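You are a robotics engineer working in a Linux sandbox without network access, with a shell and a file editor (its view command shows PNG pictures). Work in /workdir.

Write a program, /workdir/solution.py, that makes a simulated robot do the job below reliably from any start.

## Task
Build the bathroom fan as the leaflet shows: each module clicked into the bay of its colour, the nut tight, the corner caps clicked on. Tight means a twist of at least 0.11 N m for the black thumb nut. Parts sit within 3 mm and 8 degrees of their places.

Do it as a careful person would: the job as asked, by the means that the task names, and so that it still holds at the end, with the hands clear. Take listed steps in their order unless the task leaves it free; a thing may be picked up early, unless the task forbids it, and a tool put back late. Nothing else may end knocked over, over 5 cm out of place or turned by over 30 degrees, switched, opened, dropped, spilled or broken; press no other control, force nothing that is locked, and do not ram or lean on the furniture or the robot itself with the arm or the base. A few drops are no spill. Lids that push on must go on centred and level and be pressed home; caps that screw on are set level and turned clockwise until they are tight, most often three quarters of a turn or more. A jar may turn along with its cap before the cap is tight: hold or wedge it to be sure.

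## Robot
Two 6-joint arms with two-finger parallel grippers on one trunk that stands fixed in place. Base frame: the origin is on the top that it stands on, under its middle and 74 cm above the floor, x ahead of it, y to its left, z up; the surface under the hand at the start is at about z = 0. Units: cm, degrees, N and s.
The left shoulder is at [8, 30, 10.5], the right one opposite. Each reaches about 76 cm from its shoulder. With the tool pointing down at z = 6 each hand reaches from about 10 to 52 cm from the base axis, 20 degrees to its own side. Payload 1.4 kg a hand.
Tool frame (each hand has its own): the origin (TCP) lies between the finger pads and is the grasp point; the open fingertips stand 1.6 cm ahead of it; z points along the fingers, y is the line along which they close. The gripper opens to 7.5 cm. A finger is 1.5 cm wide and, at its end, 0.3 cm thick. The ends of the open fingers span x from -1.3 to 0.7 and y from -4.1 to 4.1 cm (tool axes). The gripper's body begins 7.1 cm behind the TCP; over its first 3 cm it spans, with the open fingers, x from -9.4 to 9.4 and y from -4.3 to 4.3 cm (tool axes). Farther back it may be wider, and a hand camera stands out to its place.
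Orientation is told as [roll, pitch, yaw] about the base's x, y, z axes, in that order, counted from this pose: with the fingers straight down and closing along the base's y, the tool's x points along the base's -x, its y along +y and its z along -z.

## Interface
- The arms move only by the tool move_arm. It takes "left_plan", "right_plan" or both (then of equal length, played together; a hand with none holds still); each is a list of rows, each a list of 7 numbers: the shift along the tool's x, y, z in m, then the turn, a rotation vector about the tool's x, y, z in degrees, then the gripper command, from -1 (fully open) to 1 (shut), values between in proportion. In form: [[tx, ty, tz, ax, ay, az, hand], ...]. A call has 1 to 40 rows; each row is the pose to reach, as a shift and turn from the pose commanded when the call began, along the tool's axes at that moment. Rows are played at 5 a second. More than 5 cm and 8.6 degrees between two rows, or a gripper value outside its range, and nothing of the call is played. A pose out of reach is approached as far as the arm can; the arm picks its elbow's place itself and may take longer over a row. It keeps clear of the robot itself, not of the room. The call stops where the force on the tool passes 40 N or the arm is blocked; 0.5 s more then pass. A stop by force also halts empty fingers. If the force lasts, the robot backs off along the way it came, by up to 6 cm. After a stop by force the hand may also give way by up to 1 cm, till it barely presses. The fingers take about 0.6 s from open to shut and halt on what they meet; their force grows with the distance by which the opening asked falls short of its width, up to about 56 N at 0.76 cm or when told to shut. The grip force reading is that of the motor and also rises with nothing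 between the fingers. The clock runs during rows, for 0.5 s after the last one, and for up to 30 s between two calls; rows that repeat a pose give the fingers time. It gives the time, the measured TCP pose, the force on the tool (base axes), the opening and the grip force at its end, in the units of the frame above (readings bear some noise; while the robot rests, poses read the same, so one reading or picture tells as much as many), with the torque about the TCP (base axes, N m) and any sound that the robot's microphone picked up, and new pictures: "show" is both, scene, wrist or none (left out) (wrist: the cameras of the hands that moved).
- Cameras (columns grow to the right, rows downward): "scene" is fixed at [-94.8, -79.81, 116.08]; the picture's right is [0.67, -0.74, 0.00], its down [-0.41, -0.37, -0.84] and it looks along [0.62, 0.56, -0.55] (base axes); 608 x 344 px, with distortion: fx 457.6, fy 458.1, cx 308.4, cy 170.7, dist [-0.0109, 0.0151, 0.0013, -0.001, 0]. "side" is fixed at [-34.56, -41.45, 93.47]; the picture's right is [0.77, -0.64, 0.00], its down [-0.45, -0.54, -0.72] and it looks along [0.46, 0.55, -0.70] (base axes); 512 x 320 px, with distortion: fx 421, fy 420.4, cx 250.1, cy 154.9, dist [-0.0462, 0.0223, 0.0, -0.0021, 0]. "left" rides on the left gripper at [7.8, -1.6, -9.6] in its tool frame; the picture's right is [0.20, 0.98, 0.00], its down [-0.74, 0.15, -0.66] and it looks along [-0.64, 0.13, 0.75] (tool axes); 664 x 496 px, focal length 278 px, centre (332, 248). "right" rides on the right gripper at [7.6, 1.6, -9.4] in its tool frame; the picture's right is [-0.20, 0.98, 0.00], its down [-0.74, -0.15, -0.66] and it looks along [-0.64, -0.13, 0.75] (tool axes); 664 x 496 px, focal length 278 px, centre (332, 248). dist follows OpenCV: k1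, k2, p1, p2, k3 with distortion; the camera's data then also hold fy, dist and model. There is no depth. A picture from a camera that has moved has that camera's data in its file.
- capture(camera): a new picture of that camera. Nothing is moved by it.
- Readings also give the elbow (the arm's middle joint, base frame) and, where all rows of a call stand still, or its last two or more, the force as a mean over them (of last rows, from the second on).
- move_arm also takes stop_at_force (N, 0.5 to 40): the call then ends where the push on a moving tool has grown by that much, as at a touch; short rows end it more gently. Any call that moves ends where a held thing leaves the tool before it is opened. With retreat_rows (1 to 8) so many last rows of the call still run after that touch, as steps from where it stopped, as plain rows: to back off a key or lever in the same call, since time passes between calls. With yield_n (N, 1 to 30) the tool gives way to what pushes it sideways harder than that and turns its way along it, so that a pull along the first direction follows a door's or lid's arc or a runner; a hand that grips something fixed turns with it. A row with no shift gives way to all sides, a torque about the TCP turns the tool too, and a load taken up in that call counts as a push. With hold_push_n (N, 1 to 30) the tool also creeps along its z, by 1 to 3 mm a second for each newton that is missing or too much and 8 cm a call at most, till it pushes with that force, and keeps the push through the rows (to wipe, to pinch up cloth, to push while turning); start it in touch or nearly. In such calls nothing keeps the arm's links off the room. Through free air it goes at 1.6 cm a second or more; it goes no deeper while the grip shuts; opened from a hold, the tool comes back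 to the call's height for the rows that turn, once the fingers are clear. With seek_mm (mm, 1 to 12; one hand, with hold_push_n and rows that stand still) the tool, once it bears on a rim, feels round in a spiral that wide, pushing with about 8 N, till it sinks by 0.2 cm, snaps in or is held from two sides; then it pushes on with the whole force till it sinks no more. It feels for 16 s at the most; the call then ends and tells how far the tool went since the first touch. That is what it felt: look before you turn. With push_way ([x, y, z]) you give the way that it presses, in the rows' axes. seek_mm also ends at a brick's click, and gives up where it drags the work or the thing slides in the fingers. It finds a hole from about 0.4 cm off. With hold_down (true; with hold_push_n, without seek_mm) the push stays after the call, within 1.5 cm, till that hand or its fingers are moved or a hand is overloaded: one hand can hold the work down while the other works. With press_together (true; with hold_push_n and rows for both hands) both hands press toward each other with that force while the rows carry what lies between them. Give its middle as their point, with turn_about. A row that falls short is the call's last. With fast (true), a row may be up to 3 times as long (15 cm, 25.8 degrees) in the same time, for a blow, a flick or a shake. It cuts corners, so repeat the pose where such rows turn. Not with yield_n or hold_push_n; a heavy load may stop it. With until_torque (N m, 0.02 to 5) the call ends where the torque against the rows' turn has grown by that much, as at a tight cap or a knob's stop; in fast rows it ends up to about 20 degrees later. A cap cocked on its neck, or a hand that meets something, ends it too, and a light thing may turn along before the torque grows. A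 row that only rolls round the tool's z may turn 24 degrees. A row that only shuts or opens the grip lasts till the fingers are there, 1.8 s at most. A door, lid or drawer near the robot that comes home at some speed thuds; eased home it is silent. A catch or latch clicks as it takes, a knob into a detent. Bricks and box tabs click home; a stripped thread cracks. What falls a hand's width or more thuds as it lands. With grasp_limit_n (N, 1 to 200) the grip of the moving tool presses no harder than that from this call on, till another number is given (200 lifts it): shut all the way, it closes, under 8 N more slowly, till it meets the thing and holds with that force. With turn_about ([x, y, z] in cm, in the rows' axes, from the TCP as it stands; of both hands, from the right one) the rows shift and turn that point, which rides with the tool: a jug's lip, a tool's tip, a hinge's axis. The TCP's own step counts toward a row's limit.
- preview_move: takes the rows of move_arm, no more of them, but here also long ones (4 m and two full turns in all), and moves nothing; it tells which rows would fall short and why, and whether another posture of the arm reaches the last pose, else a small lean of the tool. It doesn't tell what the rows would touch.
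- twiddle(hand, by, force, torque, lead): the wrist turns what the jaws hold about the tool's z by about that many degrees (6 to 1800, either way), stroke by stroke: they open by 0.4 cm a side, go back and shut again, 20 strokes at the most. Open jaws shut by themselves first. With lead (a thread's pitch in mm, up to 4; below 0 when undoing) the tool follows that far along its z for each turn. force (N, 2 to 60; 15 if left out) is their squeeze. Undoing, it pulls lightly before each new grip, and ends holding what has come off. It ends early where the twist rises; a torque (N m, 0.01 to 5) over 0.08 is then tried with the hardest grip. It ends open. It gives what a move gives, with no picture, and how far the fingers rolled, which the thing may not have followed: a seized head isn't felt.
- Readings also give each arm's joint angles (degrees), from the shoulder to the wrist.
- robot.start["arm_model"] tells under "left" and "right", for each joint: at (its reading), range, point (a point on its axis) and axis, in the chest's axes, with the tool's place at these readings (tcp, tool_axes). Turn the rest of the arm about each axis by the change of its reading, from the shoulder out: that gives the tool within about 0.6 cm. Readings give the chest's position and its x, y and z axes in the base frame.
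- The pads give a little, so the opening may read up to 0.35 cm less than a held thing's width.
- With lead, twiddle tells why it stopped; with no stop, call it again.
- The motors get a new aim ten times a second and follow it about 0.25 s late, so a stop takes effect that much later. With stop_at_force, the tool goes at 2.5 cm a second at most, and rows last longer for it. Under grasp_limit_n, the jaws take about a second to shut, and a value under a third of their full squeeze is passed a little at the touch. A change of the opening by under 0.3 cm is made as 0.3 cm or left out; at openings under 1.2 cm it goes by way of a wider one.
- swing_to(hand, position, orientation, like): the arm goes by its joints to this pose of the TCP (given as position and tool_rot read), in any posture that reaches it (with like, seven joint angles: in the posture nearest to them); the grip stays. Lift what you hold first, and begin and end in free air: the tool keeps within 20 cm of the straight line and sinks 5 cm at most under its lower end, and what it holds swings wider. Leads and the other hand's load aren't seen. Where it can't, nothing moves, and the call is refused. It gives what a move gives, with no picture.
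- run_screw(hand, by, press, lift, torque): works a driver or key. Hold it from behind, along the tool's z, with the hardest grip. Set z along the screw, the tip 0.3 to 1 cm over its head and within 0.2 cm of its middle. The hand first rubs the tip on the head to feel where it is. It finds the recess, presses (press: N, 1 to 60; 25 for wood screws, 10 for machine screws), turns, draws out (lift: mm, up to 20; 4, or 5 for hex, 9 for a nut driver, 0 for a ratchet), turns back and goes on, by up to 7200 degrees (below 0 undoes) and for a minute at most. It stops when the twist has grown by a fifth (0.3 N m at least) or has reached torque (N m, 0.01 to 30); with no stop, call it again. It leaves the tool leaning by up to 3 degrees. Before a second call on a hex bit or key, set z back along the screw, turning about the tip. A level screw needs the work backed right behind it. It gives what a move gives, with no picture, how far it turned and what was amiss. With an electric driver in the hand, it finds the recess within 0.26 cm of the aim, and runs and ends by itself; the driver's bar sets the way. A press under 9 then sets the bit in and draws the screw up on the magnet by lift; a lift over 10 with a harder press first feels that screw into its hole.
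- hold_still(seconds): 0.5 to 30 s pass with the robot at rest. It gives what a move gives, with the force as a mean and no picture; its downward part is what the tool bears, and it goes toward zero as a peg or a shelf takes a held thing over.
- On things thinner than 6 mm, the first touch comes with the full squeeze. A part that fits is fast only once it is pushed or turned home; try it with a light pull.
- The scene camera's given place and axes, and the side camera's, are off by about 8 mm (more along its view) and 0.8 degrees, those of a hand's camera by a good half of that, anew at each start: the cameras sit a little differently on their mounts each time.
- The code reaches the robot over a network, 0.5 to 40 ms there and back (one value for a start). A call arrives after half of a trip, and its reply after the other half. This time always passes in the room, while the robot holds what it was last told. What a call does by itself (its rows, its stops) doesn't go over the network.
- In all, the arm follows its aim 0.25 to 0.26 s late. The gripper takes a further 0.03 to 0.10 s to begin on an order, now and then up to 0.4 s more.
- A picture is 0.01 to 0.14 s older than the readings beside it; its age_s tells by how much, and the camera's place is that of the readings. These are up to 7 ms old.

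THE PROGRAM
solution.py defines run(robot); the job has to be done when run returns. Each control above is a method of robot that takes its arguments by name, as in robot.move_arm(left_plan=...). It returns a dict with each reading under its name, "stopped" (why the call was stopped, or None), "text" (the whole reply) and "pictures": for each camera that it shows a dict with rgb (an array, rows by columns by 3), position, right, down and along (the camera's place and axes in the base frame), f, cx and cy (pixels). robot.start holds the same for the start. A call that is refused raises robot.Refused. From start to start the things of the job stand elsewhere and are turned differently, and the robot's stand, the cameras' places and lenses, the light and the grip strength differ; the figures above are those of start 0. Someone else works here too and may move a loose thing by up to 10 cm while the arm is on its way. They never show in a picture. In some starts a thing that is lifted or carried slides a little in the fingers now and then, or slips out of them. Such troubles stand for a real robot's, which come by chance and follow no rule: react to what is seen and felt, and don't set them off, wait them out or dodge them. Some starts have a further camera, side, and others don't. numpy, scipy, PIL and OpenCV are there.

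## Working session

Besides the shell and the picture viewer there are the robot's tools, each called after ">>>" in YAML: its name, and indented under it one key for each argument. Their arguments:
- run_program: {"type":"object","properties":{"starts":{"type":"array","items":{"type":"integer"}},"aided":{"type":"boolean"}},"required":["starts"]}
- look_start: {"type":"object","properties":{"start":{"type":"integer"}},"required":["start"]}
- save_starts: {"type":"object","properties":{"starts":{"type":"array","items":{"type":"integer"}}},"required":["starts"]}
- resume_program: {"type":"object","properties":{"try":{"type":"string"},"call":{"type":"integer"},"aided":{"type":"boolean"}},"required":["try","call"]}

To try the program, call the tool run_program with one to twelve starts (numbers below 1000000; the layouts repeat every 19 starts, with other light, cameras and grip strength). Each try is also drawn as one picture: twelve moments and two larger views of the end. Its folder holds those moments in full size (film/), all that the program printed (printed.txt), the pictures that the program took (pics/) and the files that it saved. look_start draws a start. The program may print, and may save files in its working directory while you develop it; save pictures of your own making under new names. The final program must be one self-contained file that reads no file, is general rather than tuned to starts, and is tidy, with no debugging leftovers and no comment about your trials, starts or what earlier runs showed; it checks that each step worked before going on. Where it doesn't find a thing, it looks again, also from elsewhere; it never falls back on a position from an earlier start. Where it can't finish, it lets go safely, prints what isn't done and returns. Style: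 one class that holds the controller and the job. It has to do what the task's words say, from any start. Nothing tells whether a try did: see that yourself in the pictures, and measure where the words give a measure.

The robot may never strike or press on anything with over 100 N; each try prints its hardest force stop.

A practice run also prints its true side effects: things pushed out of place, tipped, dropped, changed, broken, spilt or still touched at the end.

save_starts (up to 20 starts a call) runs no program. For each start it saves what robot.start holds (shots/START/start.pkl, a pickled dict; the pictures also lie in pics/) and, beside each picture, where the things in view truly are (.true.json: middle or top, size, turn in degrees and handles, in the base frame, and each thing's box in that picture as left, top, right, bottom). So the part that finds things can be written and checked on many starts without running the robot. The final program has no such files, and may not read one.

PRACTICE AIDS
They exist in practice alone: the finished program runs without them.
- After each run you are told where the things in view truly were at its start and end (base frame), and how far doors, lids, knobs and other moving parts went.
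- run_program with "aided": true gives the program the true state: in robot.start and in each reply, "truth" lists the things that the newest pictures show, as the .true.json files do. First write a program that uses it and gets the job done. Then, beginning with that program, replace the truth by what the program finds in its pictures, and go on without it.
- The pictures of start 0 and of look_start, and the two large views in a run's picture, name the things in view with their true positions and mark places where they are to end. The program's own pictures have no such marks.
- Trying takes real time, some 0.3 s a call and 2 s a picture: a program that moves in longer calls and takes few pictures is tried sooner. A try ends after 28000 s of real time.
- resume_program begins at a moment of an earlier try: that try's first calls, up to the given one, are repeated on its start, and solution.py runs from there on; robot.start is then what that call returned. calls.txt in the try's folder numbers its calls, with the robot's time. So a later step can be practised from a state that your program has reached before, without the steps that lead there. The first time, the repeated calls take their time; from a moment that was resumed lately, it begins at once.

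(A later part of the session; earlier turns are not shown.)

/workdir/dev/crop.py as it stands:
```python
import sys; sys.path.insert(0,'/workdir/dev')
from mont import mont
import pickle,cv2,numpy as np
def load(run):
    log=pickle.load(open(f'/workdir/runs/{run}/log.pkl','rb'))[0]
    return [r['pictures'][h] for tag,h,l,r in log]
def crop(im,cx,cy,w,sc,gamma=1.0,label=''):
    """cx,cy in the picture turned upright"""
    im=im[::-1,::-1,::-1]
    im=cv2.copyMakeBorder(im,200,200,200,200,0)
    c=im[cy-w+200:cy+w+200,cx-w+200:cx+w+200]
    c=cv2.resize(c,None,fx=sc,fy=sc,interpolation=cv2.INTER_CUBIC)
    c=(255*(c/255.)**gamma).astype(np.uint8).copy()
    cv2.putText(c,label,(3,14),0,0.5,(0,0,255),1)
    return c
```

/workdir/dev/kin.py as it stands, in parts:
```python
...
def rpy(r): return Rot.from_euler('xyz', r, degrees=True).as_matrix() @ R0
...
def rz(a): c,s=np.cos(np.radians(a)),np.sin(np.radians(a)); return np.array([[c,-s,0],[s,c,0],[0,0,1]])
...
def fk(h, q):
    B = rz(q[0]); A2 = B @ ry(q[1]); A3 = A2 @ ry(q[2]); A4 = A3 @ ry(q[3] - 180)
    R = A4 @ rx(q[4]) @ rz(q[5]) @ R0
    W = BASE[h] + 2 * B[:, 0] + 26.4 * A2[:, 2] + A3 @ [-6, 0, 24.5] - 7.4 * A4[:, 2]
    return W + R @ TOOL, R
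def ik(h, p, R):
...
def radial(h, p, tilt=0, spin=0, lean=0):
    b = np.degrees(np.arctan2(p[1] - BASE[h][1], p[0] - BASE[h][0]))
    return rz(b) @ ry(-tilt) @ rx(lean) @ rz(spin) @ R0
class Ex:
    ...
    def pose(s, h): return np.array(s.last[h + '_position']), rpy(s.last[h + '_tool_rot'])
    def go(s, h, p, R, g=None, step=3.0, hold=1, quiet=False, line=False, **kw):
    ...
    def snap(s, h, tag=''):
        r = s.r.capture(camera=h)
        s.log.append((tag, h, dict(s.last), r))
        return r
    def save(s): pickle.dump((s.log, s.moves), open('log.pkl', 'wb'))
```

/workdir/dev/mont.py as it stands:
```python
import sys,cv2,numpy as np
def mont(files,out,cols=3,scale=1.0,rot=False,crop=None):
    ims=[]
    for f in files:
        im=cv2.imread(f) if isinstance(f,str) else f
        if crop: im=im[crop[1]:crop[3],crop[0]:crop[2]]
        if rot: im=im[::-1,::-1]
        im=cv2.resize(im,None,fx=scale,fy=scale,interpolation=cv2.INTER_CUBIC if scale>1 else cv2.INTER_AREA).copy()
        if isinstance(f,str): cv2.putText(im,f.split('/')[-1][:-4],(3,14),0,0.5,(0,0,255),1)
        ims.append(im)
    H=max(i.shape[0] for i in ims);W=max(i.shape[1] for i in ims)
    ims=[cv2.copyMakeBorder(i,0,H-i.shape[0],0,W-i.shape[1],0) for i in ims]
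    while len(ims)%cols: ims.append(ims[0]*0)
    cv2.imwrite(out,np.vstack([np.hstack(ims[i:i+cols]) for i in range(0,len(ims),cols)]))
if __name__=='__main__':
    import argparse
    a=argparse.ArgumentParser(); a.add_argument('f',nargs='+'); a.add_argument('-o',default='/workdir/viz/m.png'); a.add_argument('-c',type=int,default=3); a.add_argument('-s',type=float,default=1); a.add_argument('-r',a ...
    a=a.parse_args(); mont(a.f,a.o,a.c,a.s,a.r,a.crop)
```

View /workdir/viz/m.png

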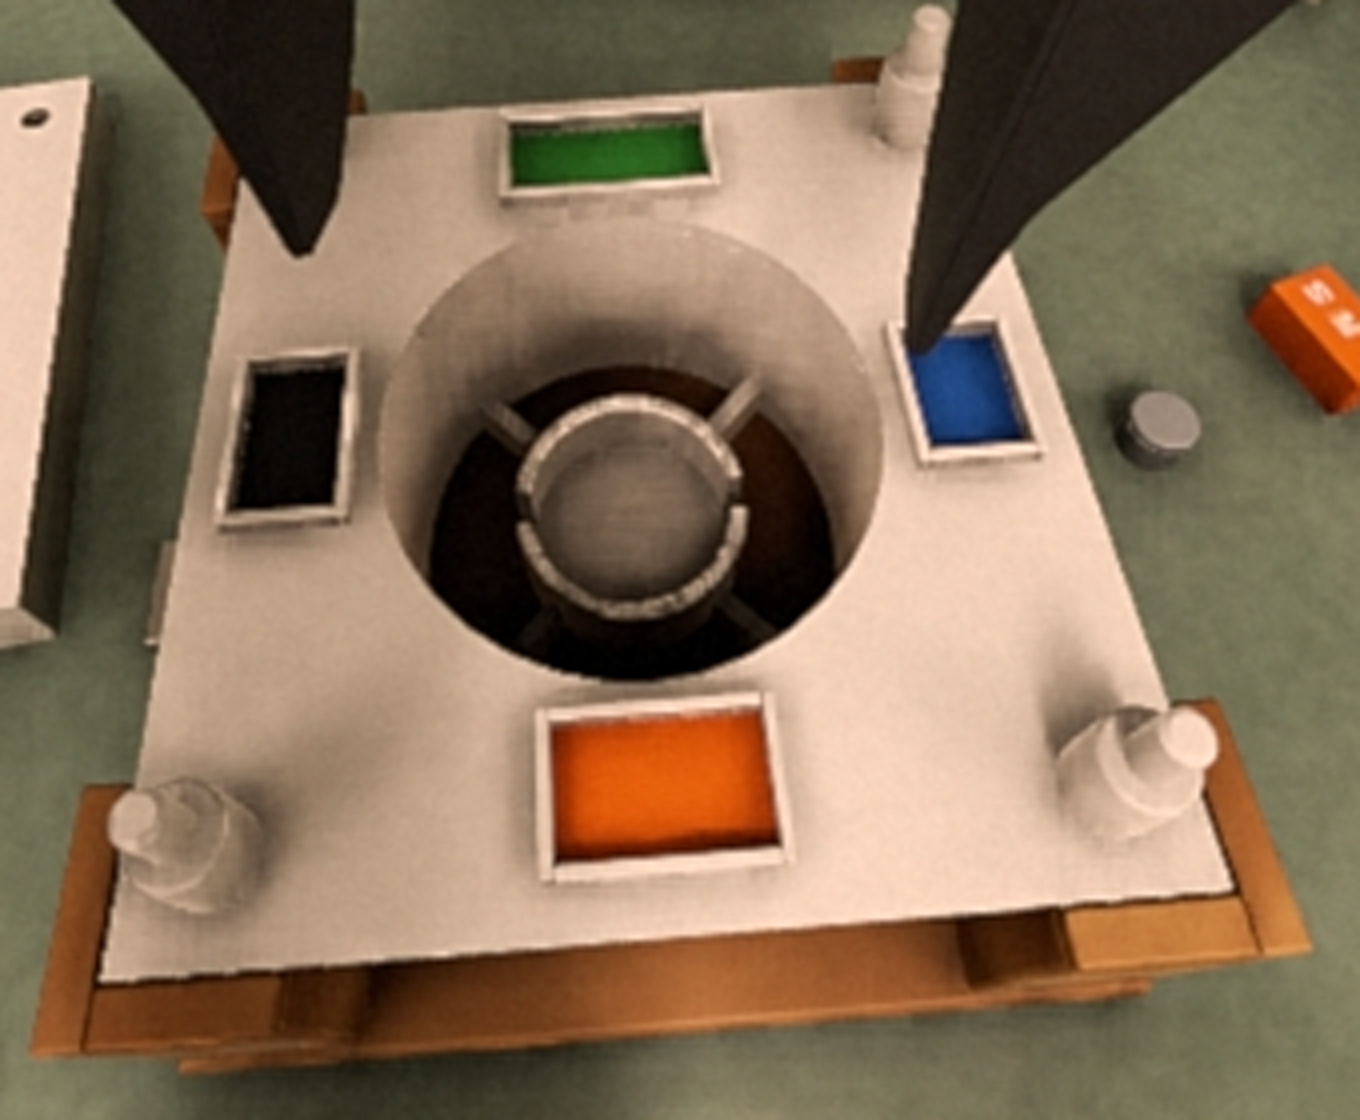

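```bash
cd /workdir; python3 - <<'EOF'
import sys; sys.path.insert(0,'dev')
from crop import *
from kin import *
np.set_printoptions(precision=2,suppress=True)
P=load('003_start0'); p=P[3]
def px(x,y): return np.array([663-((x+.5)/4-.5+180),495-((y+.5)/4-.5+200)])
K=np.array([[p['f'],0,p['cx']-.5],[0,p['f'],p['cy']-.5],[0,0,1]])
uv=np.array([px(101,981),px(1232,891),px(949,80),px(248.6,121)])
X=np.array([[-8,-8,0],[8,-8,0],[8,8,0],[-8,8,0.]])
ok,rv,t=cv2.solvePnP(X,uv,K,None,flags=cv2.SOLVEPNP_IPPE); rv,t=cv2.solvePnPRefineLM(X,uv,K,None,rv,t)
print(cv2.projectPoints(X,rv,t,K,None)[0].reshape(-1,2)-uv)
R=cv2.Rodrigues(rv)[0]; C=-R.T@t.ravel(); print('cam in housing',C, 'reading',p['position'])
Rc=np.array([p['right'],p['down'],p['along']]); print('rot err',Rot.from_matrix(rz(-90)@R.T@Rc).as_rotvec(degrees=True))
def bp(x,y,z):
    d=R.T@np.linalg.inv(K)@np.append(px(x,y),1); return C+d*(z-C[2])/d[2]
for z in (0,0.4,0.8):
  print('z',z)
  for n,pts in dict(orange=[(535,710),(772,692),(795,860),(540,880)],green=[(502,110),(708,100),(720,182),(500,197)],black=[(245,355),(357,348),(345,515),(218,525)],blue=[(887,323),(1000,315),(1042,452),(920,462)]).items(): print(n,[tuple(np.round(bp(*q,z)[:2],2).tolist()) for q in pts])
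print('well',[bp(*q,0) for q in [(381,450),(884,440),(640,680),(625,215)]])
for z in (2.5,3,3.5,4): print('pin',z,[bp(*q,z) for q in [(133,815),(1188,735),(931,18)]])
for z in (-3,-4,-5,-6): print('cup',z,[bp(*q,z) for q in [(517,500),(747,510),(635,393),(635,618)]])
EOF
```

```text
[[ 0.12 -0.26]
 [ 0.09  0.07]
 [ 0.26  0.15]
 [-0.58  0.16]]
cam in housing [-0.76 -9.31 18.84] reading [17.22 25.19 25.53]
rot err [ 1.34  2.88 -1.1 ]
z 0
orange [(-1.89, -4.9), (1.87, -4.9), (1.85, -7.2), (-1.87, -7.2)]
green [(-2.3, 7.86), (2.4, 7.8), (2.37, 5.4), (-2.37, 5.36)]
black [(-7.32, 1.88), (-5.16, 1.87), (-5.13, -1.49), (-7.34, -1.51)]
blue [(5.17, 1.66), (7.41, 1.67), (7.35, -1.21), (5.12, -1.24)]
z 0.4
orange [(-1.86, -5.0), (1.82, -4.99), (1.79, -7.25), (-1.85, -7.25)]
green [(-2.27, 7.5), (2.33, 7.44), (2.3, 5.09), (-2.33, 5.05)]
black [(-7.18, 1.64), (-5.07, 1.63), (-5.04, -1.65), (-7.2, -1.68)]
blue [(5.04, 1.43), (7.24, 1.44), (7.18, -1.38), (5.0, -1.41)]
z 0.8
orange [(-1.84, -5.09), (1.76, -5.09), (1.74, -7.29), (-1.82, -7.29)]
green [(-2.24, 7.13), (2.27, 7.07), (2.24, 4.78), (-2.3, 4.74)]
black [(-7.04, 1.4), (-4.98, 1.4), (-4.95, -1.82), (-7.06, -1.84)]
blue [(4.92, 1.19), (7.06, 1.21), (7.01, -1.55), (4.87, -1.58)]
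well [array([-4.57, -0.3 ,  0.  ]), array([ 4.57, -0.77,  0.  ]), array([-0.2 , -4.57,  0.  ]), array([0.26, 4.68, 0.  ])]
pin 2.5 [array([-7. , -6.4,  2.5]), array([ 6.98, -6.41,  2.5 ]), array([6.93, 7.47, 2.5 ])]
pin 3 [array([-6.8 , -6.49,  3.  ]), array([ 6.74, -6.5 ,  3.  ]), array([6.7 , 6.96, 3.  ])]
pin 3.5 [array([-6.61, -6.58,  3.5 ]), array([ 6.51, -6.58,  3.5 ]), array([6.46, 6.45, 3.5 ])]
pin 4 [array([-6.42, -6.67,  4.  ]), array([ 6.27, -6.67,  4.  ]), array([6.23, 5.93, 4.  ])]
cup -3 [array([-2.33, -0.18, -3.  ]), array([ 2.33, -0.72, -3.  ]), array([ 0.28,  2.07, -3.  ]), array([-0.11, -2.7 , -3.  ])]
cup -4 [array([-2.4 ,  0.24, -4.  ]), array([ 2.47, -0.33, -4.  ]), array([ 0.32,  2.59, -4.  ]), array([-0.08, -2.39, -4.  ])]
cup -5 [array([-2.47,  0.66, -5.  ]), array([ 2.61,  0.06, -5.  ]), array([ 0.37,  3.11, -5.  ]), array([-0.05, -2.09, -5.  ])]
cup -6 [array([-2.55,  1.08, -6.  ]), array([ 2.75,  0.46, -6.  ]), array([ 0.42,  3.64, -6.  ]), array([-0.02, -1.79, -6.  ])]
```

```bash
cd /workdir; cat > dev/geo.py <<'EOF'
import sys; sys.path.insert(0,'/workdir/dev')
from kin import *
from scipy.optimize import least_squares
from scipy.ndimage import map_coordinates
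np.set_printoptions(precision=3,suppress=True,linewidth=170)
F=278.4; CX,CY=331.5,247.5
def proj(X): return np.stack([F*X[...,0]/X[...,2]+CX,F*X[...,1]/X[...,2]+CY],-1)
def seg(a,b,n=None,trim=0.08,step=0.25):
    a,b=np.array(a,float),np.array(b,float); n=n or 12
    t=np.linspace(trim,1-trim,n)[:,None]; return a+(b-a)*t,np.tile((b-a)/np.linalg.norm(b-a),(n,1))
def arc(c,r,a0,a1,n):
    a=np.linspace(a0,a1,n); return np.array(c)+r*np.stack([np.cos(a),np.sin(a),0*a],1),np.stack([-np.sin(a),np.cos(a),0*a],1)
def measure(img,uv,nr,W,sign):
    s=np.arange(-W-1.5,W+1.51,0.5); tg=nr[:,::-1]*[1,-1]
    prof=0
    for o in (-1,0,1):
        g=(uv[:,None]+nr[:,None]*s[None,:,None]+o*tg[:,None]).astype(np.float32)
        prof=prof+cv2.remap(img,g[...,0],g[...,1],cv2.INTER_CUBIC,borderMode=cv2.BORDER_REPLICATE)/3
    d=prof[:,3:]-prof[:,:-3]; sc=(s[3:]+s[:-3])/2
    m=np.linalg.norm(d,axis=2); lum=d.sum(2)
    m=np.where(lum*sign[:,None]>=0,m,0)
    pk=np.zeros_like(m,bool); pk[:,1:-1]=(m[:,1:-1]>=m[:,:-2])&(m[:,1:-1]>m[:,2:])
    sc_=np.where(pk,m*np.exp(-0.5*(sc/W)**2),0); k=np.clip(sc_.argmax(1),1,m.shape[1]-2); i=np.arange(len(k))
    a,b,c=m[i,k-1],m[i,k],m[i,k+1]; off=sc[k]+0.5*np.clip(0.5*(a-c)/np.minimum(a-2*b+c,-1e-6),-1,1)
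    return off,np.where(sc_.max(1)>0,b,0)
def campose(p): return np.array([p['right'],p['down'],p['along']]),np.array(p['position'])
def fingermask(rgbs):
    m=np.max([cv2.GaussianBlur(r,(0,0),1).max(2) for r in rgbs],0)<90
    return cv2.dilate(m.astype(np.uint8),np.ones((9,9)))>0
def draw(rgb,uv,col,sc=3,box=None):
    im=cv2.resize(rgb[:,:,::-1],None,fx=sc,fy=sc,interpolation=cv2.INTER_CUBIC).copy()
    for u,c in zip(uv,col): cv2.circle(im,tuple(np.round(((u+.5)*sc-.5)*16).astype(int).tolist()),16,c,-1,cv2.LINE_AA,4)
    if box is None:
        lo=np.clip(uv.min(0)-10,0,None).astype(int); hi=(uv.max(0)+10).astype(int)
    else: lo,hi=box
    return im[lo[1]*sc:hi[1]*sc,lo[0]*sc:hi[0]*sc][::-1,::-1]
EOF
cat > dev/fit_housing.py <<'EOF'
from geo import *
log=pickle.load(open('/workdir/runs/003_start0/log.pkl','rb'))[0]
P=[r['pictures'][h] for t,h,l,r in log]
mask=fingermask([P[i]['rgb'] for i in (0,1,2,4,13,16,19,22,30)])
G=dict(well=4.6,wellb=4.6,wellz=-6.3,cupo=2.45,cupi=2.15,cupz=-3.8,floorz=-5.8,bay=6.1,wallz=0.6,wo=0.21,wi=0.03,fi=0.02,fz=0.03,post=6.55,pinr=0.3,pinz=3.5,postr=0.75,postz=2.0,postrt=0.75)
BAYS=[(0,1,2.1,.9),(0,-1,1.6,.9),(-1,0,.9,1.45),(1,0,.9,1.2)]
def model(g,C):
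    E=[]
    def add(n,pt,s): E.append((n,pt[0],pt[1],np.full(len(pt[0]),s)))
    cs=[(-1,-1),(1,-1),(1,1),(-1,1)]
    for k in range(4):
        a,b=np.array(cs[k]),np.array(cs[(k+1)%4])
        add('plate',seg([*(a*8),0],[*(b*8),0],30,0.2),-1)
        for bx,by,hx,hy in BAYS:
            c=np.array([bx,by])*g['bay']; h=np.array([hx,hy]); out=(a+b)/2
            if (C[:2]-c-out*h)@out>0.5: add('bayin',seg([*(c+a*(h+g['wi'])),g['wallz']],[*(c+b*(h+g['wi'])),g['wallz']],8,0.2),1)
            else: add('bayfl',seg([*(c+a*(h+g['fi'])),g['fz']],[*(c+b*(h+g['fi'])),g['fz']],8,0.3),1)
            if (C[:2]-c-out*h)@out<-0.5: add('bayout',seg([*(c+a*(h+g['wo'])),g['wallz']],[*(c+b*(h+g['wo'])),g['wallz']],8,0.15),-1)
        c=a*g['post']; ph=np.arctan2(C[1]-a[1]*6.55,C[0]-a[0]*6.55)
        add('pin',arc([*c,g['pinz']],g['pinr'],0,5.6,10),-1)
    ph=np.arctan2(C[1],C[0])
    add('well',arc([0,0,0],g['well'],ph-1.7,ph+1.7,40),1)
    add('wellb',arc([0,0,g['wellz']],g['well'],ph+np.pi-1.2,ph+np.pi+1.2,30),1)
    for a in (0,np.pi):
        add('cupo',arc([0,0,g['cupz']],g['cupo'],a+.3,a+np.pi-.3,20),-1)
        add('cupi',arc([0,0,g['cupz']],g['cupi'],a+.3,a+np.pi-.3,20),1)
    return np.concatenate([[n]*len(p) for n,p,t,s in E]),*[np.concatenate([e[k] for e in E]) for k in (1,2,3)]
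views=[1,2,3,4,5,6,7,8,12,23,24]
poses={}
def init(i):
    R,C=campose(P[i]); H=rz(-90); R=R@H; C=H.T@(C-[26.5,25,7.3])
    best=None; rgb=P[i]['rgb'].astype(float)+5; ch=rgb/rgb.sum(2,keepdims=True)
    m=[(ch[...,1]>.55),(ch[...,0]>.6)&(rgb[...,0]>150),(rgb.max(2)<40)&~mask,(ch[...,2]>.45)]
    gm=cv2.GaussianBlur(np.stack(m,2).astype(np.float32),(0,0),5)
    X=np.array([[b[0]*6.1+u*b[2],b[1]*6.1+v*b[3],0] for b in BAYS for u in (-.8,0,.8) for v in (-.8,0,.8)]); ci=np.repeat(range(4),9)
    def cost(x):
        uv=proj((X-C-x[3:])@(Rot.from_rotvec(x[:3],degrees=True).as_matrix()@R).T)
        return -map_coordinates(gm,[uv[:,1],uv[:,0],ci],order=1,mode='nearest').sum()+0.02*x[:3]@x[:3]+0.5*x[3:]@x[3:]
    from scipy.optimize import minimize
    r=min((minimize(cost,np.r_[np.random.randn(3)*2.5,0,0,0],method='Powell') for _ in range(6)),key=lambda r:r.fun)
    return Rot.from_rotvec(r.x[:3],degrees=True).as_matrix()@R,C+r.x[3:]
def obs(i,g,W):
    R,C=poses[i]; n,X,T,s=model(g,C); Xc=(X-C)@R.T; uv=proj(Xc); d=proj(Xc+.01*T@R.T)-uv; d/=np.linalg.norm(d,axis=1)[:,None]; nr=d[:,::-1]*[-1,1]
    off,st=measure(P[i]['rgb'].astype(np.float32),uv,nr,W,s)
    ok=(uv>4).all(1)&(uv<[659,491]).all(1); u=np.clip(uv,0,[663,495]).astype(int); ok&=~mask[u[:,1],u[:,0]]&(st>8)
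    return n,uv+nr*off[:,None],nr,ok,np.minimum(st/40,1)**.5
def res(i,g,x,o,C0):
    R,C=poses[i]; R=Rot.from_rotvec(x[:3]).as_matrix()@R; n,X,T,s=model(g,C0)
    return (((proj((X-C-x[3:])@R.T)-o[1])*o[2]).sum(1)*o[4])[o[3]]
def upd(i,x): poses[i]=(Rot.from_rotvec(x[:3]).as_matrix()@poses[i][0],poses[i][1]+x[3:])
if __name__=='__main__':
  for i in views:
    poses[i]=init(i)
    for W in (10,6,4,3,2):
        o=obs(i,G,W); r=least_squares(lambda x:res(i,G,x,o,poses[i][1]),np.zeros(6),loss='cauchy',f_scale=W/4); upd(i,r.x)
    print(i,o[3].sum(),np.median(np.abs(r.fun)))
  keys=['well','wellz','cupo','cupi','cupz','bay','wallz','wo','wi','fi','post','pinr','pinz']
  for W in (3,2,2):
    O={i:obs(i,G,W) for i in views}; C0={i:poses[i][1].copy() for i in views}
    def f(x):
        g=dict(G,**dict(zip(keys,x))); return np.concatenate([res(i,g,x[len(keys)+6*j:][:6],O[i],C0[i]) for j,i in enumerate(views)])
    r=least_squares(f,np.r_[[G[k] for k in keys],np.zeros(6*len(views))],loss='cauchy',f_scale=.4,max_nfev=12)
    G.update(zip(keys,r.x)); [upd(i,r.x[len(keys)+6*j:][:6]) for j,i in enumerate(views)]
    print({k:round(float(G[k]),3) for k in keys})
  N=np.concatenate([O[i][0][O[i][3]] for i in views])
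  for n in set(N): print(n,np.median(r.fun[N==n]).round(2),np.median(abs(r.fun[N==n])).round(2))
  pickle.dump((G,poses),open('/workdir/dev/hous.pkl','wb'))
  for i in views:
    R,C=campose(P[i]); H=rz(-90); Rt,Ct=poses[i]; Rt=Rt@H.T; Ct=H@Ct+[26.5,25,10.8-G['pinz']]
    l=log[i][2]; tcp=np.array(l['left_position'])
    print(i,'dC',Ct-C,'dR',Rot.from_matrix(Rt.T@R).as_rotvec(degrees=True),'dTCP',Ct+Rt.T@R@(tcp-C)-tcp,ik('left',tcp,rpy(l['left_tool_rot'])).round(0))
  i=3; R,C=poses[i]; n,X,T,s=model(G,C); cv2.imwrite('/workdir/viz/m.png',draw(P[i]['rgb'],proj((X-C)@R.T),[(255,0,255)]*len(X),4))
EOF
cd dev; time python3 fit_housing.py
```

```text
1 299 0.25078929988000914
2 422 0.18745211133127251
3 474 0.19140687165538614
4 315 0.15802677948773755
5 339 0.2017882534333086
6 365 0.19959774832892566
7 355 0.16588046127350167
8 354 0.1978605764703811
12 422 0.21700551382128908
23 430 0.26297975801840623
24 406 0.3706474804728094
{'well': 4.598, 'wellz': -6.267, 'cupo': 2.438, 'cupi': 2.109, 'cupz': -3.801, 'bay': 6.118, 'wallz': 0.501, 'wo': 0.224, 'wi': 0.029, 'fi': 0.044, 'post': 6.577, 'pinr': 0.348, 'pinz': 3.306}
{'well': 4.599, 'wellz': -6.267, 'cupo': 2.438, 'cupi': 2.109, 'cupz': -3.799, 'bay': 6.118, 'wallz': 0.5, 'wo': 0.224, 'wi': 0.029, 'fi': 0.041, 'post': 6.572, 'pinr': 0.356, 'pinz': 3.311}
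{'well': 4.599, 'wellz': -6.266, 'cupo': 2.437, 'cupi': 2.109, 'cupz': -3.798, 'bay': 6.117, 'wallz': 0.501, 'wo': 0.224, 'wi': 0.029, 'fi': 0.041, 'post': 6.572, 'pinr': 0.356, 'pinz': 3.312}
cupo -0.03 0.18
wellb 0.02 0.13
bayfl -0.03 0.29
well 0.03 0.28
cupi 0.0 0.14
bayin 0.01 0.1
bayout 0.02 0.16
plate 0.0 0.09
pin 0.02 0.16
1 dC [-0.19   0.297  0.645] dR [ 1.524  3.12  -1.062] dTCP [-0.686  0.382  0.189] [-10.   9.  87.  80.  -0.   0.]
2 dC [-0.038  0.3    0.742] dR [ 1.637  2.864 -1.057] dTCP [-0.521  0.436  0.353] [-12.   2.  94.  83.  -0.   0.]
3 dC [-0.061  0.399  0.723] dR [ 1.769  2.729 -1.061] dTCP [-0.53   0.557  0.349] [-15.  -6. 102.  84.  -0.   0.]
4 dC [-0.369  0.259  0.195] dR [ 1.982  3.122 -1.245] dTCP [-0.758  0.272 -0.393] [-12.  -8.  86.  84.  -0.   0.]
5 dC [ 0.341 -0.865  0.295] dR [-0.547  3.297 -1.462] dTCP [-0.002 -0.964  0.199] [ 16.  -9. 105.  84.   0.  59.]
6 dC [0.752 1.05  0.595] dR [ 3.178  1.873 -1.009] dTCP [0.299 1.59  0.172] [-39.  -3. 100.  84.  -0. -60.]
7 dC [0.218 0.797 0.835] dR [ 3.155  2.528 -1.572] dTCP [-0.282  1.117  0.346] [-34.   5.  93.  80.  15. -18.]
8 dC [-0.024 -0.471  0.707] dR [ 0.023  2.975 -1.368] dTCP [-0.494 -0.625  0.368] [ 13.   2.  96.  80. -15.  16.]
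12 dC [-0.016  0.334  0.781] dR [ 1.589  2.959 -1.118] dTCP [-0.52   0.455  0.387] [-12.   2.  99.  79.  -0.   0.]
23 dC [-0.048 -0.307  0.735] dR [-0.465  2.831 -1.053] dTCP [-0.462 -0.516  0.361] [ 15.  -6. 102.  83.  -0.   1.]
24 dC [0.422 0.997 0.547] dR [ 4.167  0.953 -1.078] dTCP [0.169 1.594 0.093] [-52.   0.  96.  83.  -0.   1.]
real	0m45.032s
user	0m46.029s
sys	0m0.389s
```

```bash
cd /workdir/dev; cat > fit_cal.py <<'EOF'
from geo import *
log=pickle.load(open('/workdir/runs/003_start0/log.pkl','rb'))[0]
G,poses=pickle.load(open('hous.pkl','rb'))
D=[]
for i in poses:
    t,h,l,r=log[i]; R,C=campose(r['pictures'][h]); p,Rt=np.array(l['left_position']),rpy(l['left_tool_rot'])
    D.append([i,p,Rt,R,C])
M=Rot.from_matrix([d[2].T@d[3].T for d in D]).mean().as_matrix(); m=np.mean([d[2].T@(d[4]-d[1]) for d in D],0); print(m, np.std([d[2].T@(d[4]-d[1]) for d in D],0))
for d in D:
    Rt=d[3].T@M.T; d.append(ik('left',d[4]-Rt@m,Rt))
def f(x,w,show=False):
    out=[]
    H=Rot.from_rotvec(x[3:6],degrees=True).as_matrix()@rz(-90); o=np.array([26.5,25,7.3])+x[:3]
    for i,_,_,_,_,q in D:
        p,R=fk('left',q+x[6:12]); Rc=R@M@Rot.from_rotvec(x[15:18],degrees=True).as_matrix(); C=p+R@(m+x[12:15])
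        Rt,Ct=poses[i]; e=np.r_[H@Ct+o-C,Rot.from_matrix(H@Rt.T@Rc.T).as_rotvec(degrees=True)]
        if show: print(i,e,q.round(0))
        out.append(e/[.05,.05,.05,.15,.15,.15])
    return np.r_[np.concatenate(out),x/w]
for w in (np.r_[[2]*3,[2]*3,[3]*6,[.4]*3,[.5]*3],np.r_[[.05]*3,[.1]*3,[3]*6,[.4]*3,[.5]*3]):
    r=least_squares(f,np.zeros(18),args=(w,)); print('house',r.x[:6],'\ndq',r.x[6:12],'\ncam',r.x[12:],r.cost); f(r.x,w,True)
EOF
python3 fit_cal.py
```

```text
[ 7.82  -1.669 -9.554] [0.034 0.036 0.019]
house [-1.644 -0.053  0.135 -0.338  1.353  0.158] 
dq [ 0.01   0.803  0.15   3.698  0.206 -1.006] 
cam [ 0.593 -0.206 -0.173 -0.229  0.065  0.148] 26.66442607601434
1 [-0.026  0.056 -0.02  -0.027  0.163  0.12 ] [-10.   9.  87.  80.  -0.   0.]
2 [ 0.048  0.019 -0.008 -0.001 -0.063  0.151] [-12.   2.  94.  83.  -0.   0.]
3 [ 0.007  0.055  0.006 -0.05  -0.138  0.149] [-15.  -6. 102.  84.  -0.   0.]
4 [-0.014 -0.035 -0.003  0.037  0.258 -0.202] [-12.  -8.  86.  84.  -0.   0.]
5 [ 0.028 -0.038  0.013 -0.039 -0.019 -0.227] [ 16. -10. 105.  84.   1.  59.]
6 [-0.047  0.019  0.019 -0.008 -0.122  0.174] [-39.  -3. 100.  84.  -1. -60.]
7 [-0.045 -0.017  0.041 -0.127  0.188 -0.349] [-34.   5.  93.  80.  15. -18.]
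8 [-0.051 -0.069 -0.034  0.195  0.093 -0.221] [ 13.   2.  96.  80. -15.  16.]
12 [ 0.046  0.042  0.015 -0.028  0.03   0.098] [-12.   2.  99.  79.  -0.   0.]
23 [ 0.033  0.021 -0.026 -0.038 -0.218  0.183] [ 15.  -6. 103.  83.  -0.   1.]
24 [ 0.021 -0.054 -0.004  0.081 -0.139  0.096] [-52.   0.  96.  83.  -0.   1.]
house [-0.578  0.025  0.027 -0.208  0.015  0.166] 
dq [ 0.424  1.805 -2.616  3.733  0.676 -1.372] 
cam [ 0.82  -0.3    0.446  0.37   0.059  0.185] 222.5570036343899
1 [ 0.024  0.006  0.18  -0.081  0.01   0.106] [-10.   9.  87.  80.  -0.   0.]
2 [ 0.138  0.003  0.058  0.018 -0.217  0.165] [-12.   2.  94.  83.  -0.   0.]
3 [ 0.109  0.088 -0.085  0.025 -0.289  0.165] [-15.  -6. 102.  84.  -0.   0.]
4 [-0.085 -0.036 -0.093 -0.053  0.127 -0.32 ] [-12.  -8.  86.  84.  -0.   0.]
5 [-0.018 -0.184 -0.031 -0.211  0.109 -0.247] [ 16. -10. 105.  84.   1.  59.]
6 [-0.087  0.101 -0.064  0.269  0.168  0.238] [-39.  -3. 100.  84.  -1. -60.]
7 [-0.051 -0.035  0.077  0.148  0.032 -0.504] [-34.   5.  93.  80.  15. -18.]
8 [ 0.007 -0.1    0.074 -0.156 -0.02  -0.092] [ 13.   2.  96.  80. -15.  16.]
12 [ 0.131  0.041  0.076 -0.003 -0.125  0.117] [-12.   2.  99.  79.  -0.   0.]
23 [ 0.196 -0.203 -0.086 -0.539 -0.548  0.188] [ 15.  -6. 103.  83.  -0.   1.]
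24 [ 0.215  0.294 -0.134  0.893 -0.502  0.124] [-52.   0.  96.  83.  -0.   1.]
```

```bash
cd /workdir; cat > dev/ex3.py <<'EOF'
def run(robot):
    e = Ex(robot); h = 'left'
    def v(p, tilt=0, spin=0, lean=0, tag='', h='left', g=None, snap=True):
        if e.go(h, p, radial(h, p, tilt, spin, lean), g=g, quiet=True) and snap: e.snap(h, tag)
    v([40, 27, 22], 25, snap=False)
    e.go('left', [53, 21, 28], rpy([0, -52, -13]), quiet=True); e.snap('left', 'L')
    e.go('left', [55, 19, 25.5], rpy([0, -50, -13]), quiet=True); e.snap('left', 'L')
    v([40, 22, 24], 30, snap=False)
    v([34, 10, 18], 10, snap=False)
    v([22, -24, 16], 20, h='right', snap=False)
    v([24, -14, 13], 88, h='right', snap=False)
    for spin, g in ((0, -1), (90, -1), (-90, -1), (-90, 1), (45, 1)):
        v([36, 3, 8], 0, spin, g=g, snap=False); e.snap('right', 'X')
    v([24, -30, 16], 20, h='right', snap=False)
    for g in (1, 0.6, 0.2, -0.4, -1):
        v([36, -4, 3], 0, 0, g=g, tag='F')
    print(robot.preview_move(left_plan=[[0, 0, -0.3, 0, 0, 0, -1]])['text'])
    r = robot.swing_to(hand='left', position=[30, 5, 10], orientation=[0, 0, -45]); print(r['text'][:400]); e.last = r
    e.cmd['left'] = (np.array([30., 5, 10]), rpy([0, 0, -45]))
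    q0 = ik('left', *e.cmd['left'])
    for j in range(6):
        for d in (0.3, 0.6, 0.9, 1.2, 1.5, 1.8, 2.4, 2.1, 1.8, 1.5, 1.2, 0.9, 0.6, 0.3, 0, -0.3, -0.6, -1.5, 0):
            q = q0.copy(); q[j] += d
            e.go('left', *fk('left', q), quiet=True, hold=0)
    e.save()
EOF
cat dev/kin.py dev/ex3.py > solution.py
```

```text
(no output)
```

>>> run_program:
  starts: [0]

```text
start 0: the program ran to its end; ended at 122 s after 145 calls; force stops 0; side effects: none; picture: runs/004_start0/film.png
truly, at the start (base frame, cm): fan motor middle [15.5, 42.9, 3.6], turned 175.0 degrees; grey impeller middle [20.5, 63.3, 1.2], turned 104.0 degrees; fan grille middle [32.7, 47.2, 1.9], turned -83.0 degrees; green timer module middle [18.1, -9.2, 0.9], turned -92.0 degrees; orange terminal block middle [30.6, 6.7, 0.9], turned 16.0 degrees; black capacitor middle [11.6, 6.5, 0.9], turned -110.0 degrees; blue damp sensor middle [29.2, -12.7, 0.9], turned -71.0 degrees; black thumb nut middle [7.8, 16.1, 0.7], turned 176.0 degrees; grey corner cap middle [18.1, 6.4, 0.7], turned -106.0 degrees; grey corner cap middle [26.0, 1.7, 0.7], turned 71.0 degrees; grey corner cap middle [30.5, 2.7, 0.7], turned -82.0 degrees; grey corner cap middle [28.5, 11.9, 0.7], turned 161.0 degrees; fan carton middle [52.0, -27.0, 8.5], turned -99.0 degrees; fan housing middle [26.5, 25.0, 5.9], turned -90.0 degrees; leaflet middle [57.6, 18.7, 13.3], turned -103.0 degrees
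truly, at the end (base frame, cm): fan motor middle [15.5, 42.9, 3.6], turned 175.0 degrees; grey impeller middle [20.5, 63.3, 1.2], turned 104.0 degrees; fan grille middle [32.7, 47.2, 1.9], turned -83.0 degrees; green timer module middle [18.1, -9.2, 0.9], turned -92.0 degrees; orange terminal block middle [30.6, 6.7, 0.9], turned 16.0 degrees; black capacitor middle [11.6, 6.5, 0.9], turned -110.0 degrees; blue damp sensor middle [29.2, -12.7, 0.9], turned -71.0 degrees; black thumb nut middle [7.8, 16.1, 0.7], turned 176.0 degrees; grey corner cap middle [18.1, 6.4, 0.7], turned -106.0 degrees; grey corner cap middle [26.0, 1.7, 0.7], turned 71.0 degrees; grey corner cap middle [30.5, 2.7, 0.7], turned -82.0 degrees; grey corner cap middle [28.5, 11.9, 0.7], turned 161.0 degrees; fan housing middle [26.5, 25.0, 5.9], turned -90.0 degrees; leaflet middle [57.6, 18.7, 13.3], turned -103.0 degrees; fan carton middle [52.0, -27.0, 8.5], turned -99.0 degrees
UNREACHABLE right [ 24. -14.  13.] [ 4.16335393e+01 -8.57792466e+01  1.76263008e+02  1.51623857e+00
  8.89308115e-15  3.26864062e-16]
left hand would fall short: row 1 (row 1: joint 4 at its end (1 is at the shoulder); short by 28.1 cm and 0.0 degrees; no clear posture reaches the last pose from here)
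clock: 37.4
left_position: [30.0, 4.88, 10.29]
left_tool_rot: [-0.1, 0.1, -45.5]
left_force: [2.1, -2.3, 1.8]
left_ft_torque: [0.01, 0.06, -0.03]
left_width: 7.5
left_grip_force: 0.2
left_joint angles: [46.2, 26.9, 0.0, 76.3, 76.9, 89.9, 0.6]
left_elbow: [15.7, 19.9, 34.0]
right_position: [23.59, -30.02, 15.7]
right_tool_rot: [-0.1, -19.1, 0.2]
right_force: [-0.9, 0.2, -2.2]
right_ft_torque: [-0.0
```

```bash
cd /workdir; python3 - <<'EOF'
import sys; sys.path.insert(0,'dev')
from crop import *
import numpy as np
np.set_printoptions(precision=2,suppress=True,linewidth=200)
P=load('004_start0')
ims=[p['rgb'][::-1,::-1,::-1] for p in P]
g=lambda im:(255*(im/255.)**.6).astype(np.uint8)
mont([ims[0],ims[1]]+[g(i) for i in ims[2:6]],'viz/m.png',3)
mv=pickle.load(open('runs/004_start0/log.pkl','rb'))[1][-114:]
q0=mv[18][1]
for j in range(6):
    M=mv[j*19:j*19+19]
    if j==0: print('cmd',np.array([m[1][j]-q0[j] for m in M]))
    print(j,np.array([m[2][j]-q0[j] for m in M]))
EOF
```

```text
cmd [ 0.3  0.6  0.9  1.2  1.5  1.8  2.4  2.1  1.8  1.5  1.2  0.9  0.6  0.3  0.  -0.3 -0.6 -1.5  0. ]
0 [ 0.    0.27  0.59  0.87  1.12  1.38  2.12  2.07  1.88  1.77  1.53  1.13  0.89  0.57  0.33  0.09 -0.39 -1.19 -0.3 ]
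1 [ 0.3   0.28  0.28  0.79  0.78  1.24  1.9   1.91  1.79  1.79  1.82  1.84  1.82  0.97  0.83  0.93  0.5  -0.57 -0.38]
2 [ 0.11  0.23  0.63  1.09  1.07  1.79  2.13  2.2   2.18  1.95  1.83  1.5   1.38  0.45  0.31  0.04 -0.22 -0.86 -0.39]
3 [ 0.02  0.54  0.47  0.93  1.27  1.23  1.97  2.29  2.09  2.08  1.64  1.3   1.27  0.81  0.48  0.33  0.01 -1.12 -0.11]
4 [-0.09  0.11  0.11  0.71  0.71  1.21  1.81  1.71  1.71  1.71  1.51  1.41  0.81  0.81  0.31  0.31 -0.19 -0.99 -0.49]
5 [ 0.12  0.12  0.62  0.61  1.24  1.24  1.65  1.66  1.67  1.68  1.15  1.14  0.96  0.86  0.01  0.01 -0.18 -0.9  -0.6 ]
```

View /workdir/viz/m.png

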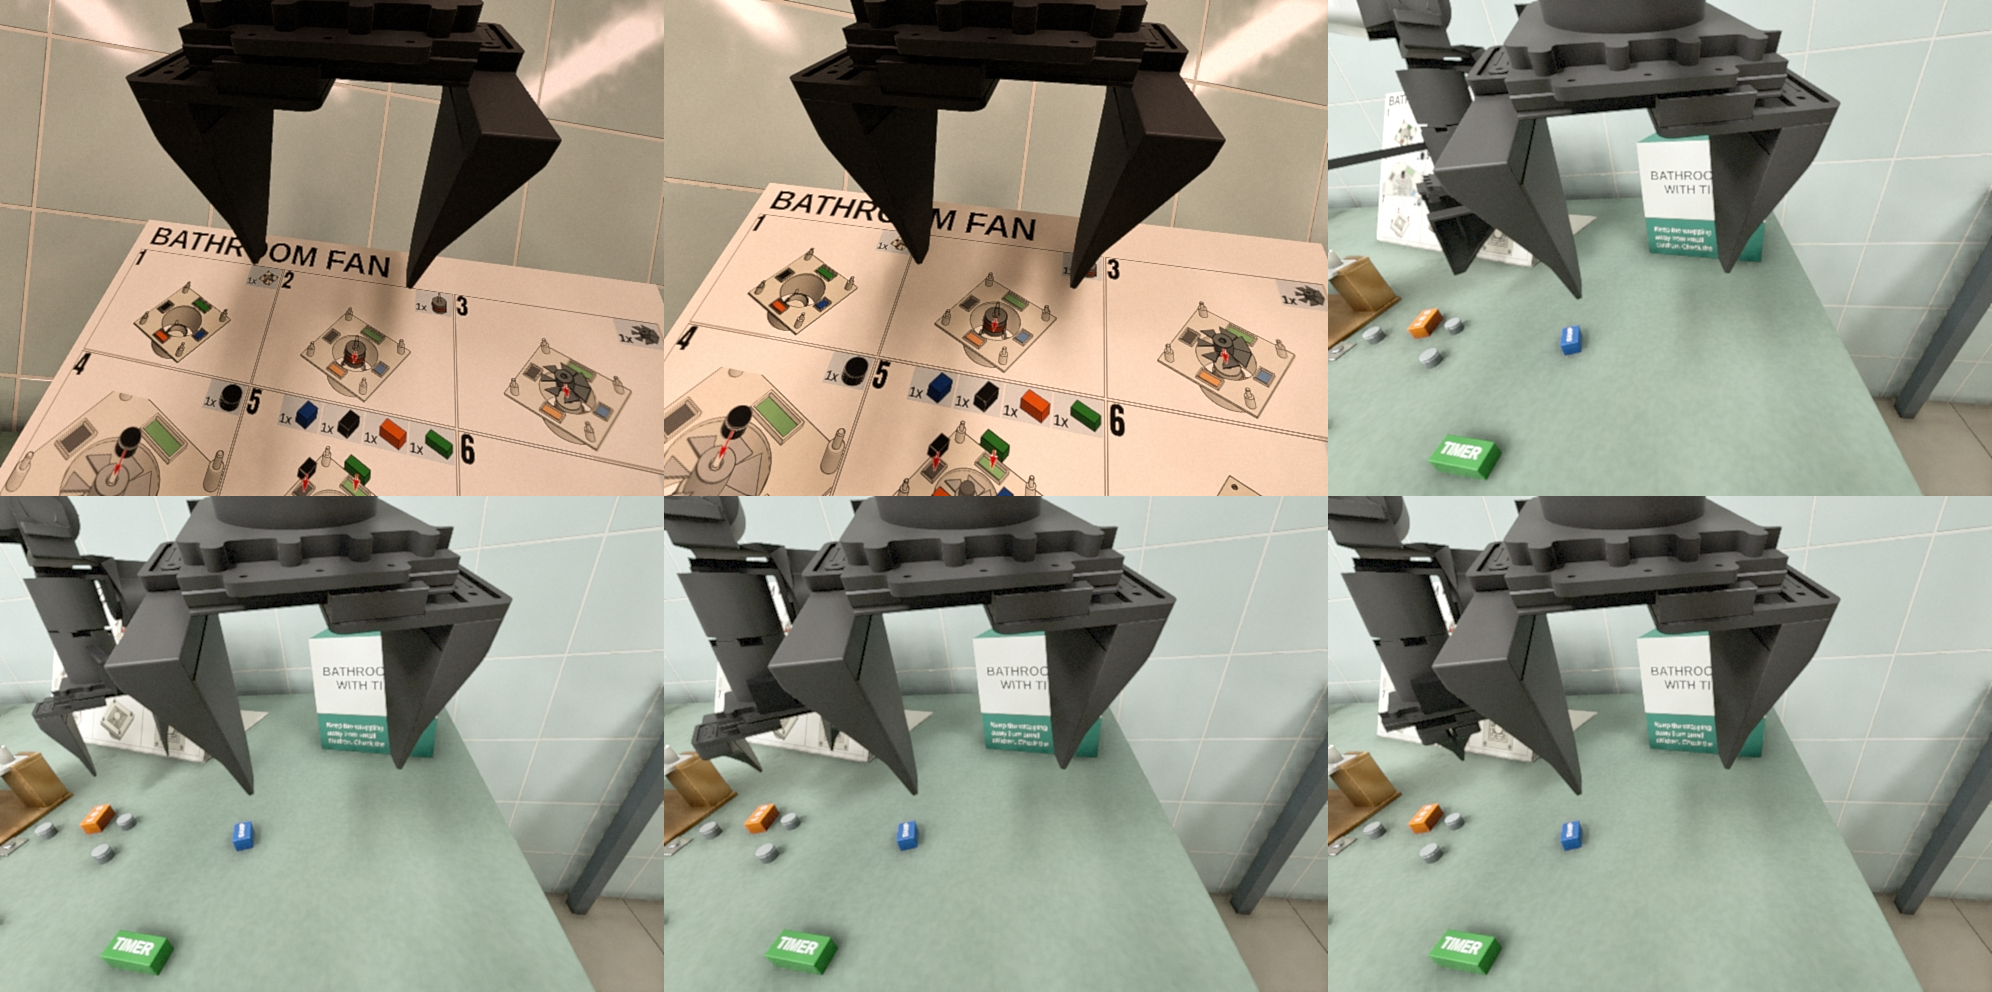

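```bash
cd /workdir; cat >> dev/kin.py <<'EOF'
    def jrows(s, h, qs, **kw):
        p0, Ra = s.cmd[h]; P = [fk(h, q) for q in qs]
        rows = [[*(Ra.T @ (x - p0) / 100), *Rot.from_matrix(Ra.T @ M).as_rotvec(degrees=True), s.g[h]] for x, M in P]
        s.last = s.r.move_arm(**{h + '_plan': [[float(x) for x in r] for r in rows]}, **kw); s.cmd[h] = P[-1]
        s.moves.append((h, qs[-1], ik(h, *s.pose(h)), None))
        return ik(h, *s.pose(h))
EOF
cat > dev/ex4.py <<'EOF'
def run(robot):
    np.set_printoptions(precision=2, suppress=True, linewidth=200)
    e = Ex(robot); h = 'left'; rng = np.random.default_rng(0)
    e.go(h, [36, 25, 18], radial(h, [36, 25, 18], 15)); e.go(h, [28, 8, 16], radial(h, [28, 8, 16], 5))
    r = robot.swing_to(hand='left', position=[22, 10, 10], orientation=[0, 0, -50]); e.last = r
    e.cmd['left'] = (np.array([22., 10, 10]), rpy([0, 0, -50])); p0, R = e.cmd[h]
    def test(name, path, n=10, spread=0.4):
        E = []; Q = []
        for k in range(n):
            p = p0 + rng.uniform(-spread, spread, 3); q = ik(h, p, R)
            qm = e.jrows(h, path(p, q)); E.append(rz(50) @ (e.pose(h)[0] - p)); Q.append(qm - q)
        print(name, 'mean', np.mean(E[1:], 0), 'sd', np.std(E[1:], 0), 'q mean', np.mean(Q[1:], 0), 'sd', np.std(Q[1:], 0))
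    up = lambda p, z: ik(h, p + [0, 0, z], R)
    S = np.array([1, 1, -1, 1, 1, 1.])
    test('direct', lambda p, q: [q])
    test('down2 same', lambda p, q: [up(p, 2)] * 2 + [up(p, 1), q], spread=0)
    test('down2', lambda p, q: [up(p, 2)] * 2 + [up(p, 1), q])
    for a in (1.5, 2.5):
        test(f'joint {a} 1 row', lambda p, q: [q - a * S] * 2 + [q])
        test(f'joint {a} 3 rows', lambda p, q: [q - a * S] * 2 + [q - a * S * 2 / 3, q - a * S / 3, q])
        test(f'joint {a} 8 rows', lambda p, q: [q - a * S] + [q - a * S * k / 8 for k in range(8, -1, -1)])
    test('dither6', lambda p, q: [q + a * S for a in (1.5, -1.25, 1, -.75, .5, -.25, 0)])
    test('dither14', lambda p, q: [q + (-1) ** k * 1.5 * (1 - k / 14) * S for k in range(15)])
    test('dither14 big', lambda p, q: [q + (-1) ** k * 2.5 * (1 - k / 14) * S for k in range(15)])
    test('dither8x2', lambda p, q: [q + (-1) ** (k // 2) * 1.5 * (1 - k // 2 / 8) * S for k in range(17)])
    e.save()
EOF
cat dev/kin.py dev/ex4.py > solution.py
```

```text
(no output)
```

>>> run_program:
  starts: [0]
  aided: true

```text
start 0: the program crashed; ended at 199 s after 114 calls; force stops 0; side effects: none; picture: runs/005_start0/film.png
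truly, at the start (base frame, cm): fan motor middle [15.5, 42.9, 3.6], turned 175.0 degrees; grey impeller middle [20.5, 63.3, 1.2], turned 104.0 degrees; fan grille middle [32.7, 47.2, 1.9], turned -83.0 degrees; green timer module middle [18.1, -9.2, 0.9], turned -92.0 degrees; orange terminal block middle [30.6, 6.7, 0.9], turned 16.0 degrees; black capacitor middle [11.6, 6.5, 0.9], turned -110.0 degrees; blue damp sensor middle [29.2, -12.7, 0.9], turned -71.0 degrees; black thumb nut middle [7.8, 16.1, 0.7], turned 176.0 degrees; grey corner cap middle [18.1, 6.4, 0.7], turned -106.0 degrees; grey corner cap middle [26.0, 1.7, 0.7], turned 71.0 degrees; grey corner cap middle [30.5, 2.7, 0.7], turned -82.0 degrees; grey corner cap middle [28.5, 11.9, 0.7], turned 161.0 degrees; fan carton middle [52.0, -27.0, 8.5], turned -99.0 degrees; fan housing middle [26.5, 25.0, 5.9], turned -90.0 degrees; leaflet middle [57.6, 18.7, 13.3], turned -103.0 degrees
truly, at the end (base frame, cm): fan motor middle [15.5, 42.9, 3.6], turned 175.0 degrees; grey impeller middle [20.5, 63.3, 1.2], turned 104.0 degrees; fan grille middle [32.7, 47.2, 1.9], turned -83.0 degrees; green timer module middle [18.1, -9.2, 0.9], turned -92.0 degrees; orange terminal block middle [30.6, 6.7, 0.9], turned 16.0 degrees; black capacitor middle [11.6, 6.5, 0.9], turned -110.0 degrees; blue damp sensor middle [29.2, -12.7, 0.9], turned -71.0 degrees; black thumb nut middle [7.8, 16.1, 0.7], turned 176.0 degrees; grey corner cap middle [18.1, 6.4, 0.7], turned -106.0 degrees; grey corner cap middle [26.0, 1.7, 0.7], turned 71.0 degrees; grey corner cap middle [30.5, 2.7, 0.7], turned -82.0 degrees; grey corner cap middle [28.5, 11.9, 0.7], turned 161.0 degrees; fan carton middle [52.0, -27.0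, 8.5], turned -99.0 degrees; fan housing middle [26.5, 25.0, 5.9], turned -90.0 degrees; leaflet middle [57.6, 18.7, 13.3], turned -103.0 degrees
4 0.   0.33]
down2 same mean [ 0.03 -0.15  0.17] sd [0.07 0.02 0.06] q mean [-0.07  0.16 -0.54  0.52 -0.4   0.1 ] sd [0.05 0.04 0.18 0.11 0.   0.03]
down2 mean [ 0.04 -0.19  0.19] sd [0.03 0.07 0.15] q mean [-0.17  0.07 -0.5   0.44 -0.32  0.26] sd [0.14 0.34 0.15 0.14 0.04 0.17]
joint 1.5 1 row mean [-0.17 -0.23 -0.06] sd [0.08 0.06 0.07] q mean [-0.38 -0.5   0.66 -0.33 -0.32 -0.35] sd [0.12 0.2  0.22 0.16 0.08 0.13]
joint 1.5 3 rows mean [-0.15 -0.2  -0.09] sd [0.05 0.06 0.05] q mean [-0.23 -0.48  0.7  -0.42 -0.47 -0.48] sd [0.16 0.15 0.17 0.09 0.11 0.15]
joint 1.5 8 rows mean [-0.07 -0.18 -0.04] sd [0.04 0.04 0.05] q mean [-0.16 -0.35  0.44 -0.32 -0.52 -0.54] sd [0.08 0.15 0.2  0.15 0.15 0.13]
joint 2.5 1 row mean [-0.15 -0.15 -0.04] sd [0.07 0.04 0.05] q mean [-0.19 -0.59  0.69 -0.4  -0.39 -0.52] sd [0.13 0.19 0.21 0.12 0.11 0.16]
joint 2.5 3 rows mean [-0.08 -0.19 -0.07] sd [0.06 0.05 0.03] q mean [-0.22 -0.46  0.62 -0.5  -0.45 -0.49] sd [0.11 0.15 0.12 0.11 0.11 0.18]
joint 2.5 8 rows mean [-0.07 -0.19 -0.08] sd [0.05 0.04 0.04] q mean [-0.21 -0.45  0.62 -0.54 -0.45 -0.48] sd [0.11 0.15 0.15 0.13 0.08 0.12]
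dither6 mean [ 0.03  0.06 -0.09] sd [0.06 0.05 0.07] q mean [ 0.12  0.3  -0.09  0.02 -0.01 -0.09] sd [0.09 0.1  0.16 0.15 0.09 0.17]
dither14 mean [-0.01  0.04 -0.09] sd [0.05 0.02 0.04] q mean [ 0.09  0.17  0.05 -0.02 -0.01 -0.09] sd [0.06 0.09 0.14 0.1  0.07 0.08]
Traceback (most recent call last):
  File "solution.py", line 104, in run
    test('dither14 big', lambda p, q: [q + (-1) ** k * 2.5 * (1 - k / 14) * S for k in range(15)])
    ~~~~^^^^^^^^^^^^^^^^^^^^^^^^^^^^^^^^^^^^^^^^^^^^^^^^^^^^^^^^^^^^^^^^^^^^^^^^^^^^^^^^^^^^^^^^^^
  File "solution.py", line 91, in test
    qm = e.jrows(h, path(p, q)); E.append(rz(50) @ (e.pose(h)[0] - p)); Q.append(qm - q)
  File "solution.py", line 78, in jrows
    s.last = s.r.move_arm(**{h + '_plan': [[float(x) for x in r] for r in rows]}, **kw); s.cmd[h] = P[-1]
             ~~~~~~~~~~~~^^^^^^^^^^^^^^^^^^^^^^^^^^^^^^^^^^^^^^^^^^^^^^^^^^^^^^^^^^^^^^
Refused: row 2 steps farther than a row can; nothing moved
```

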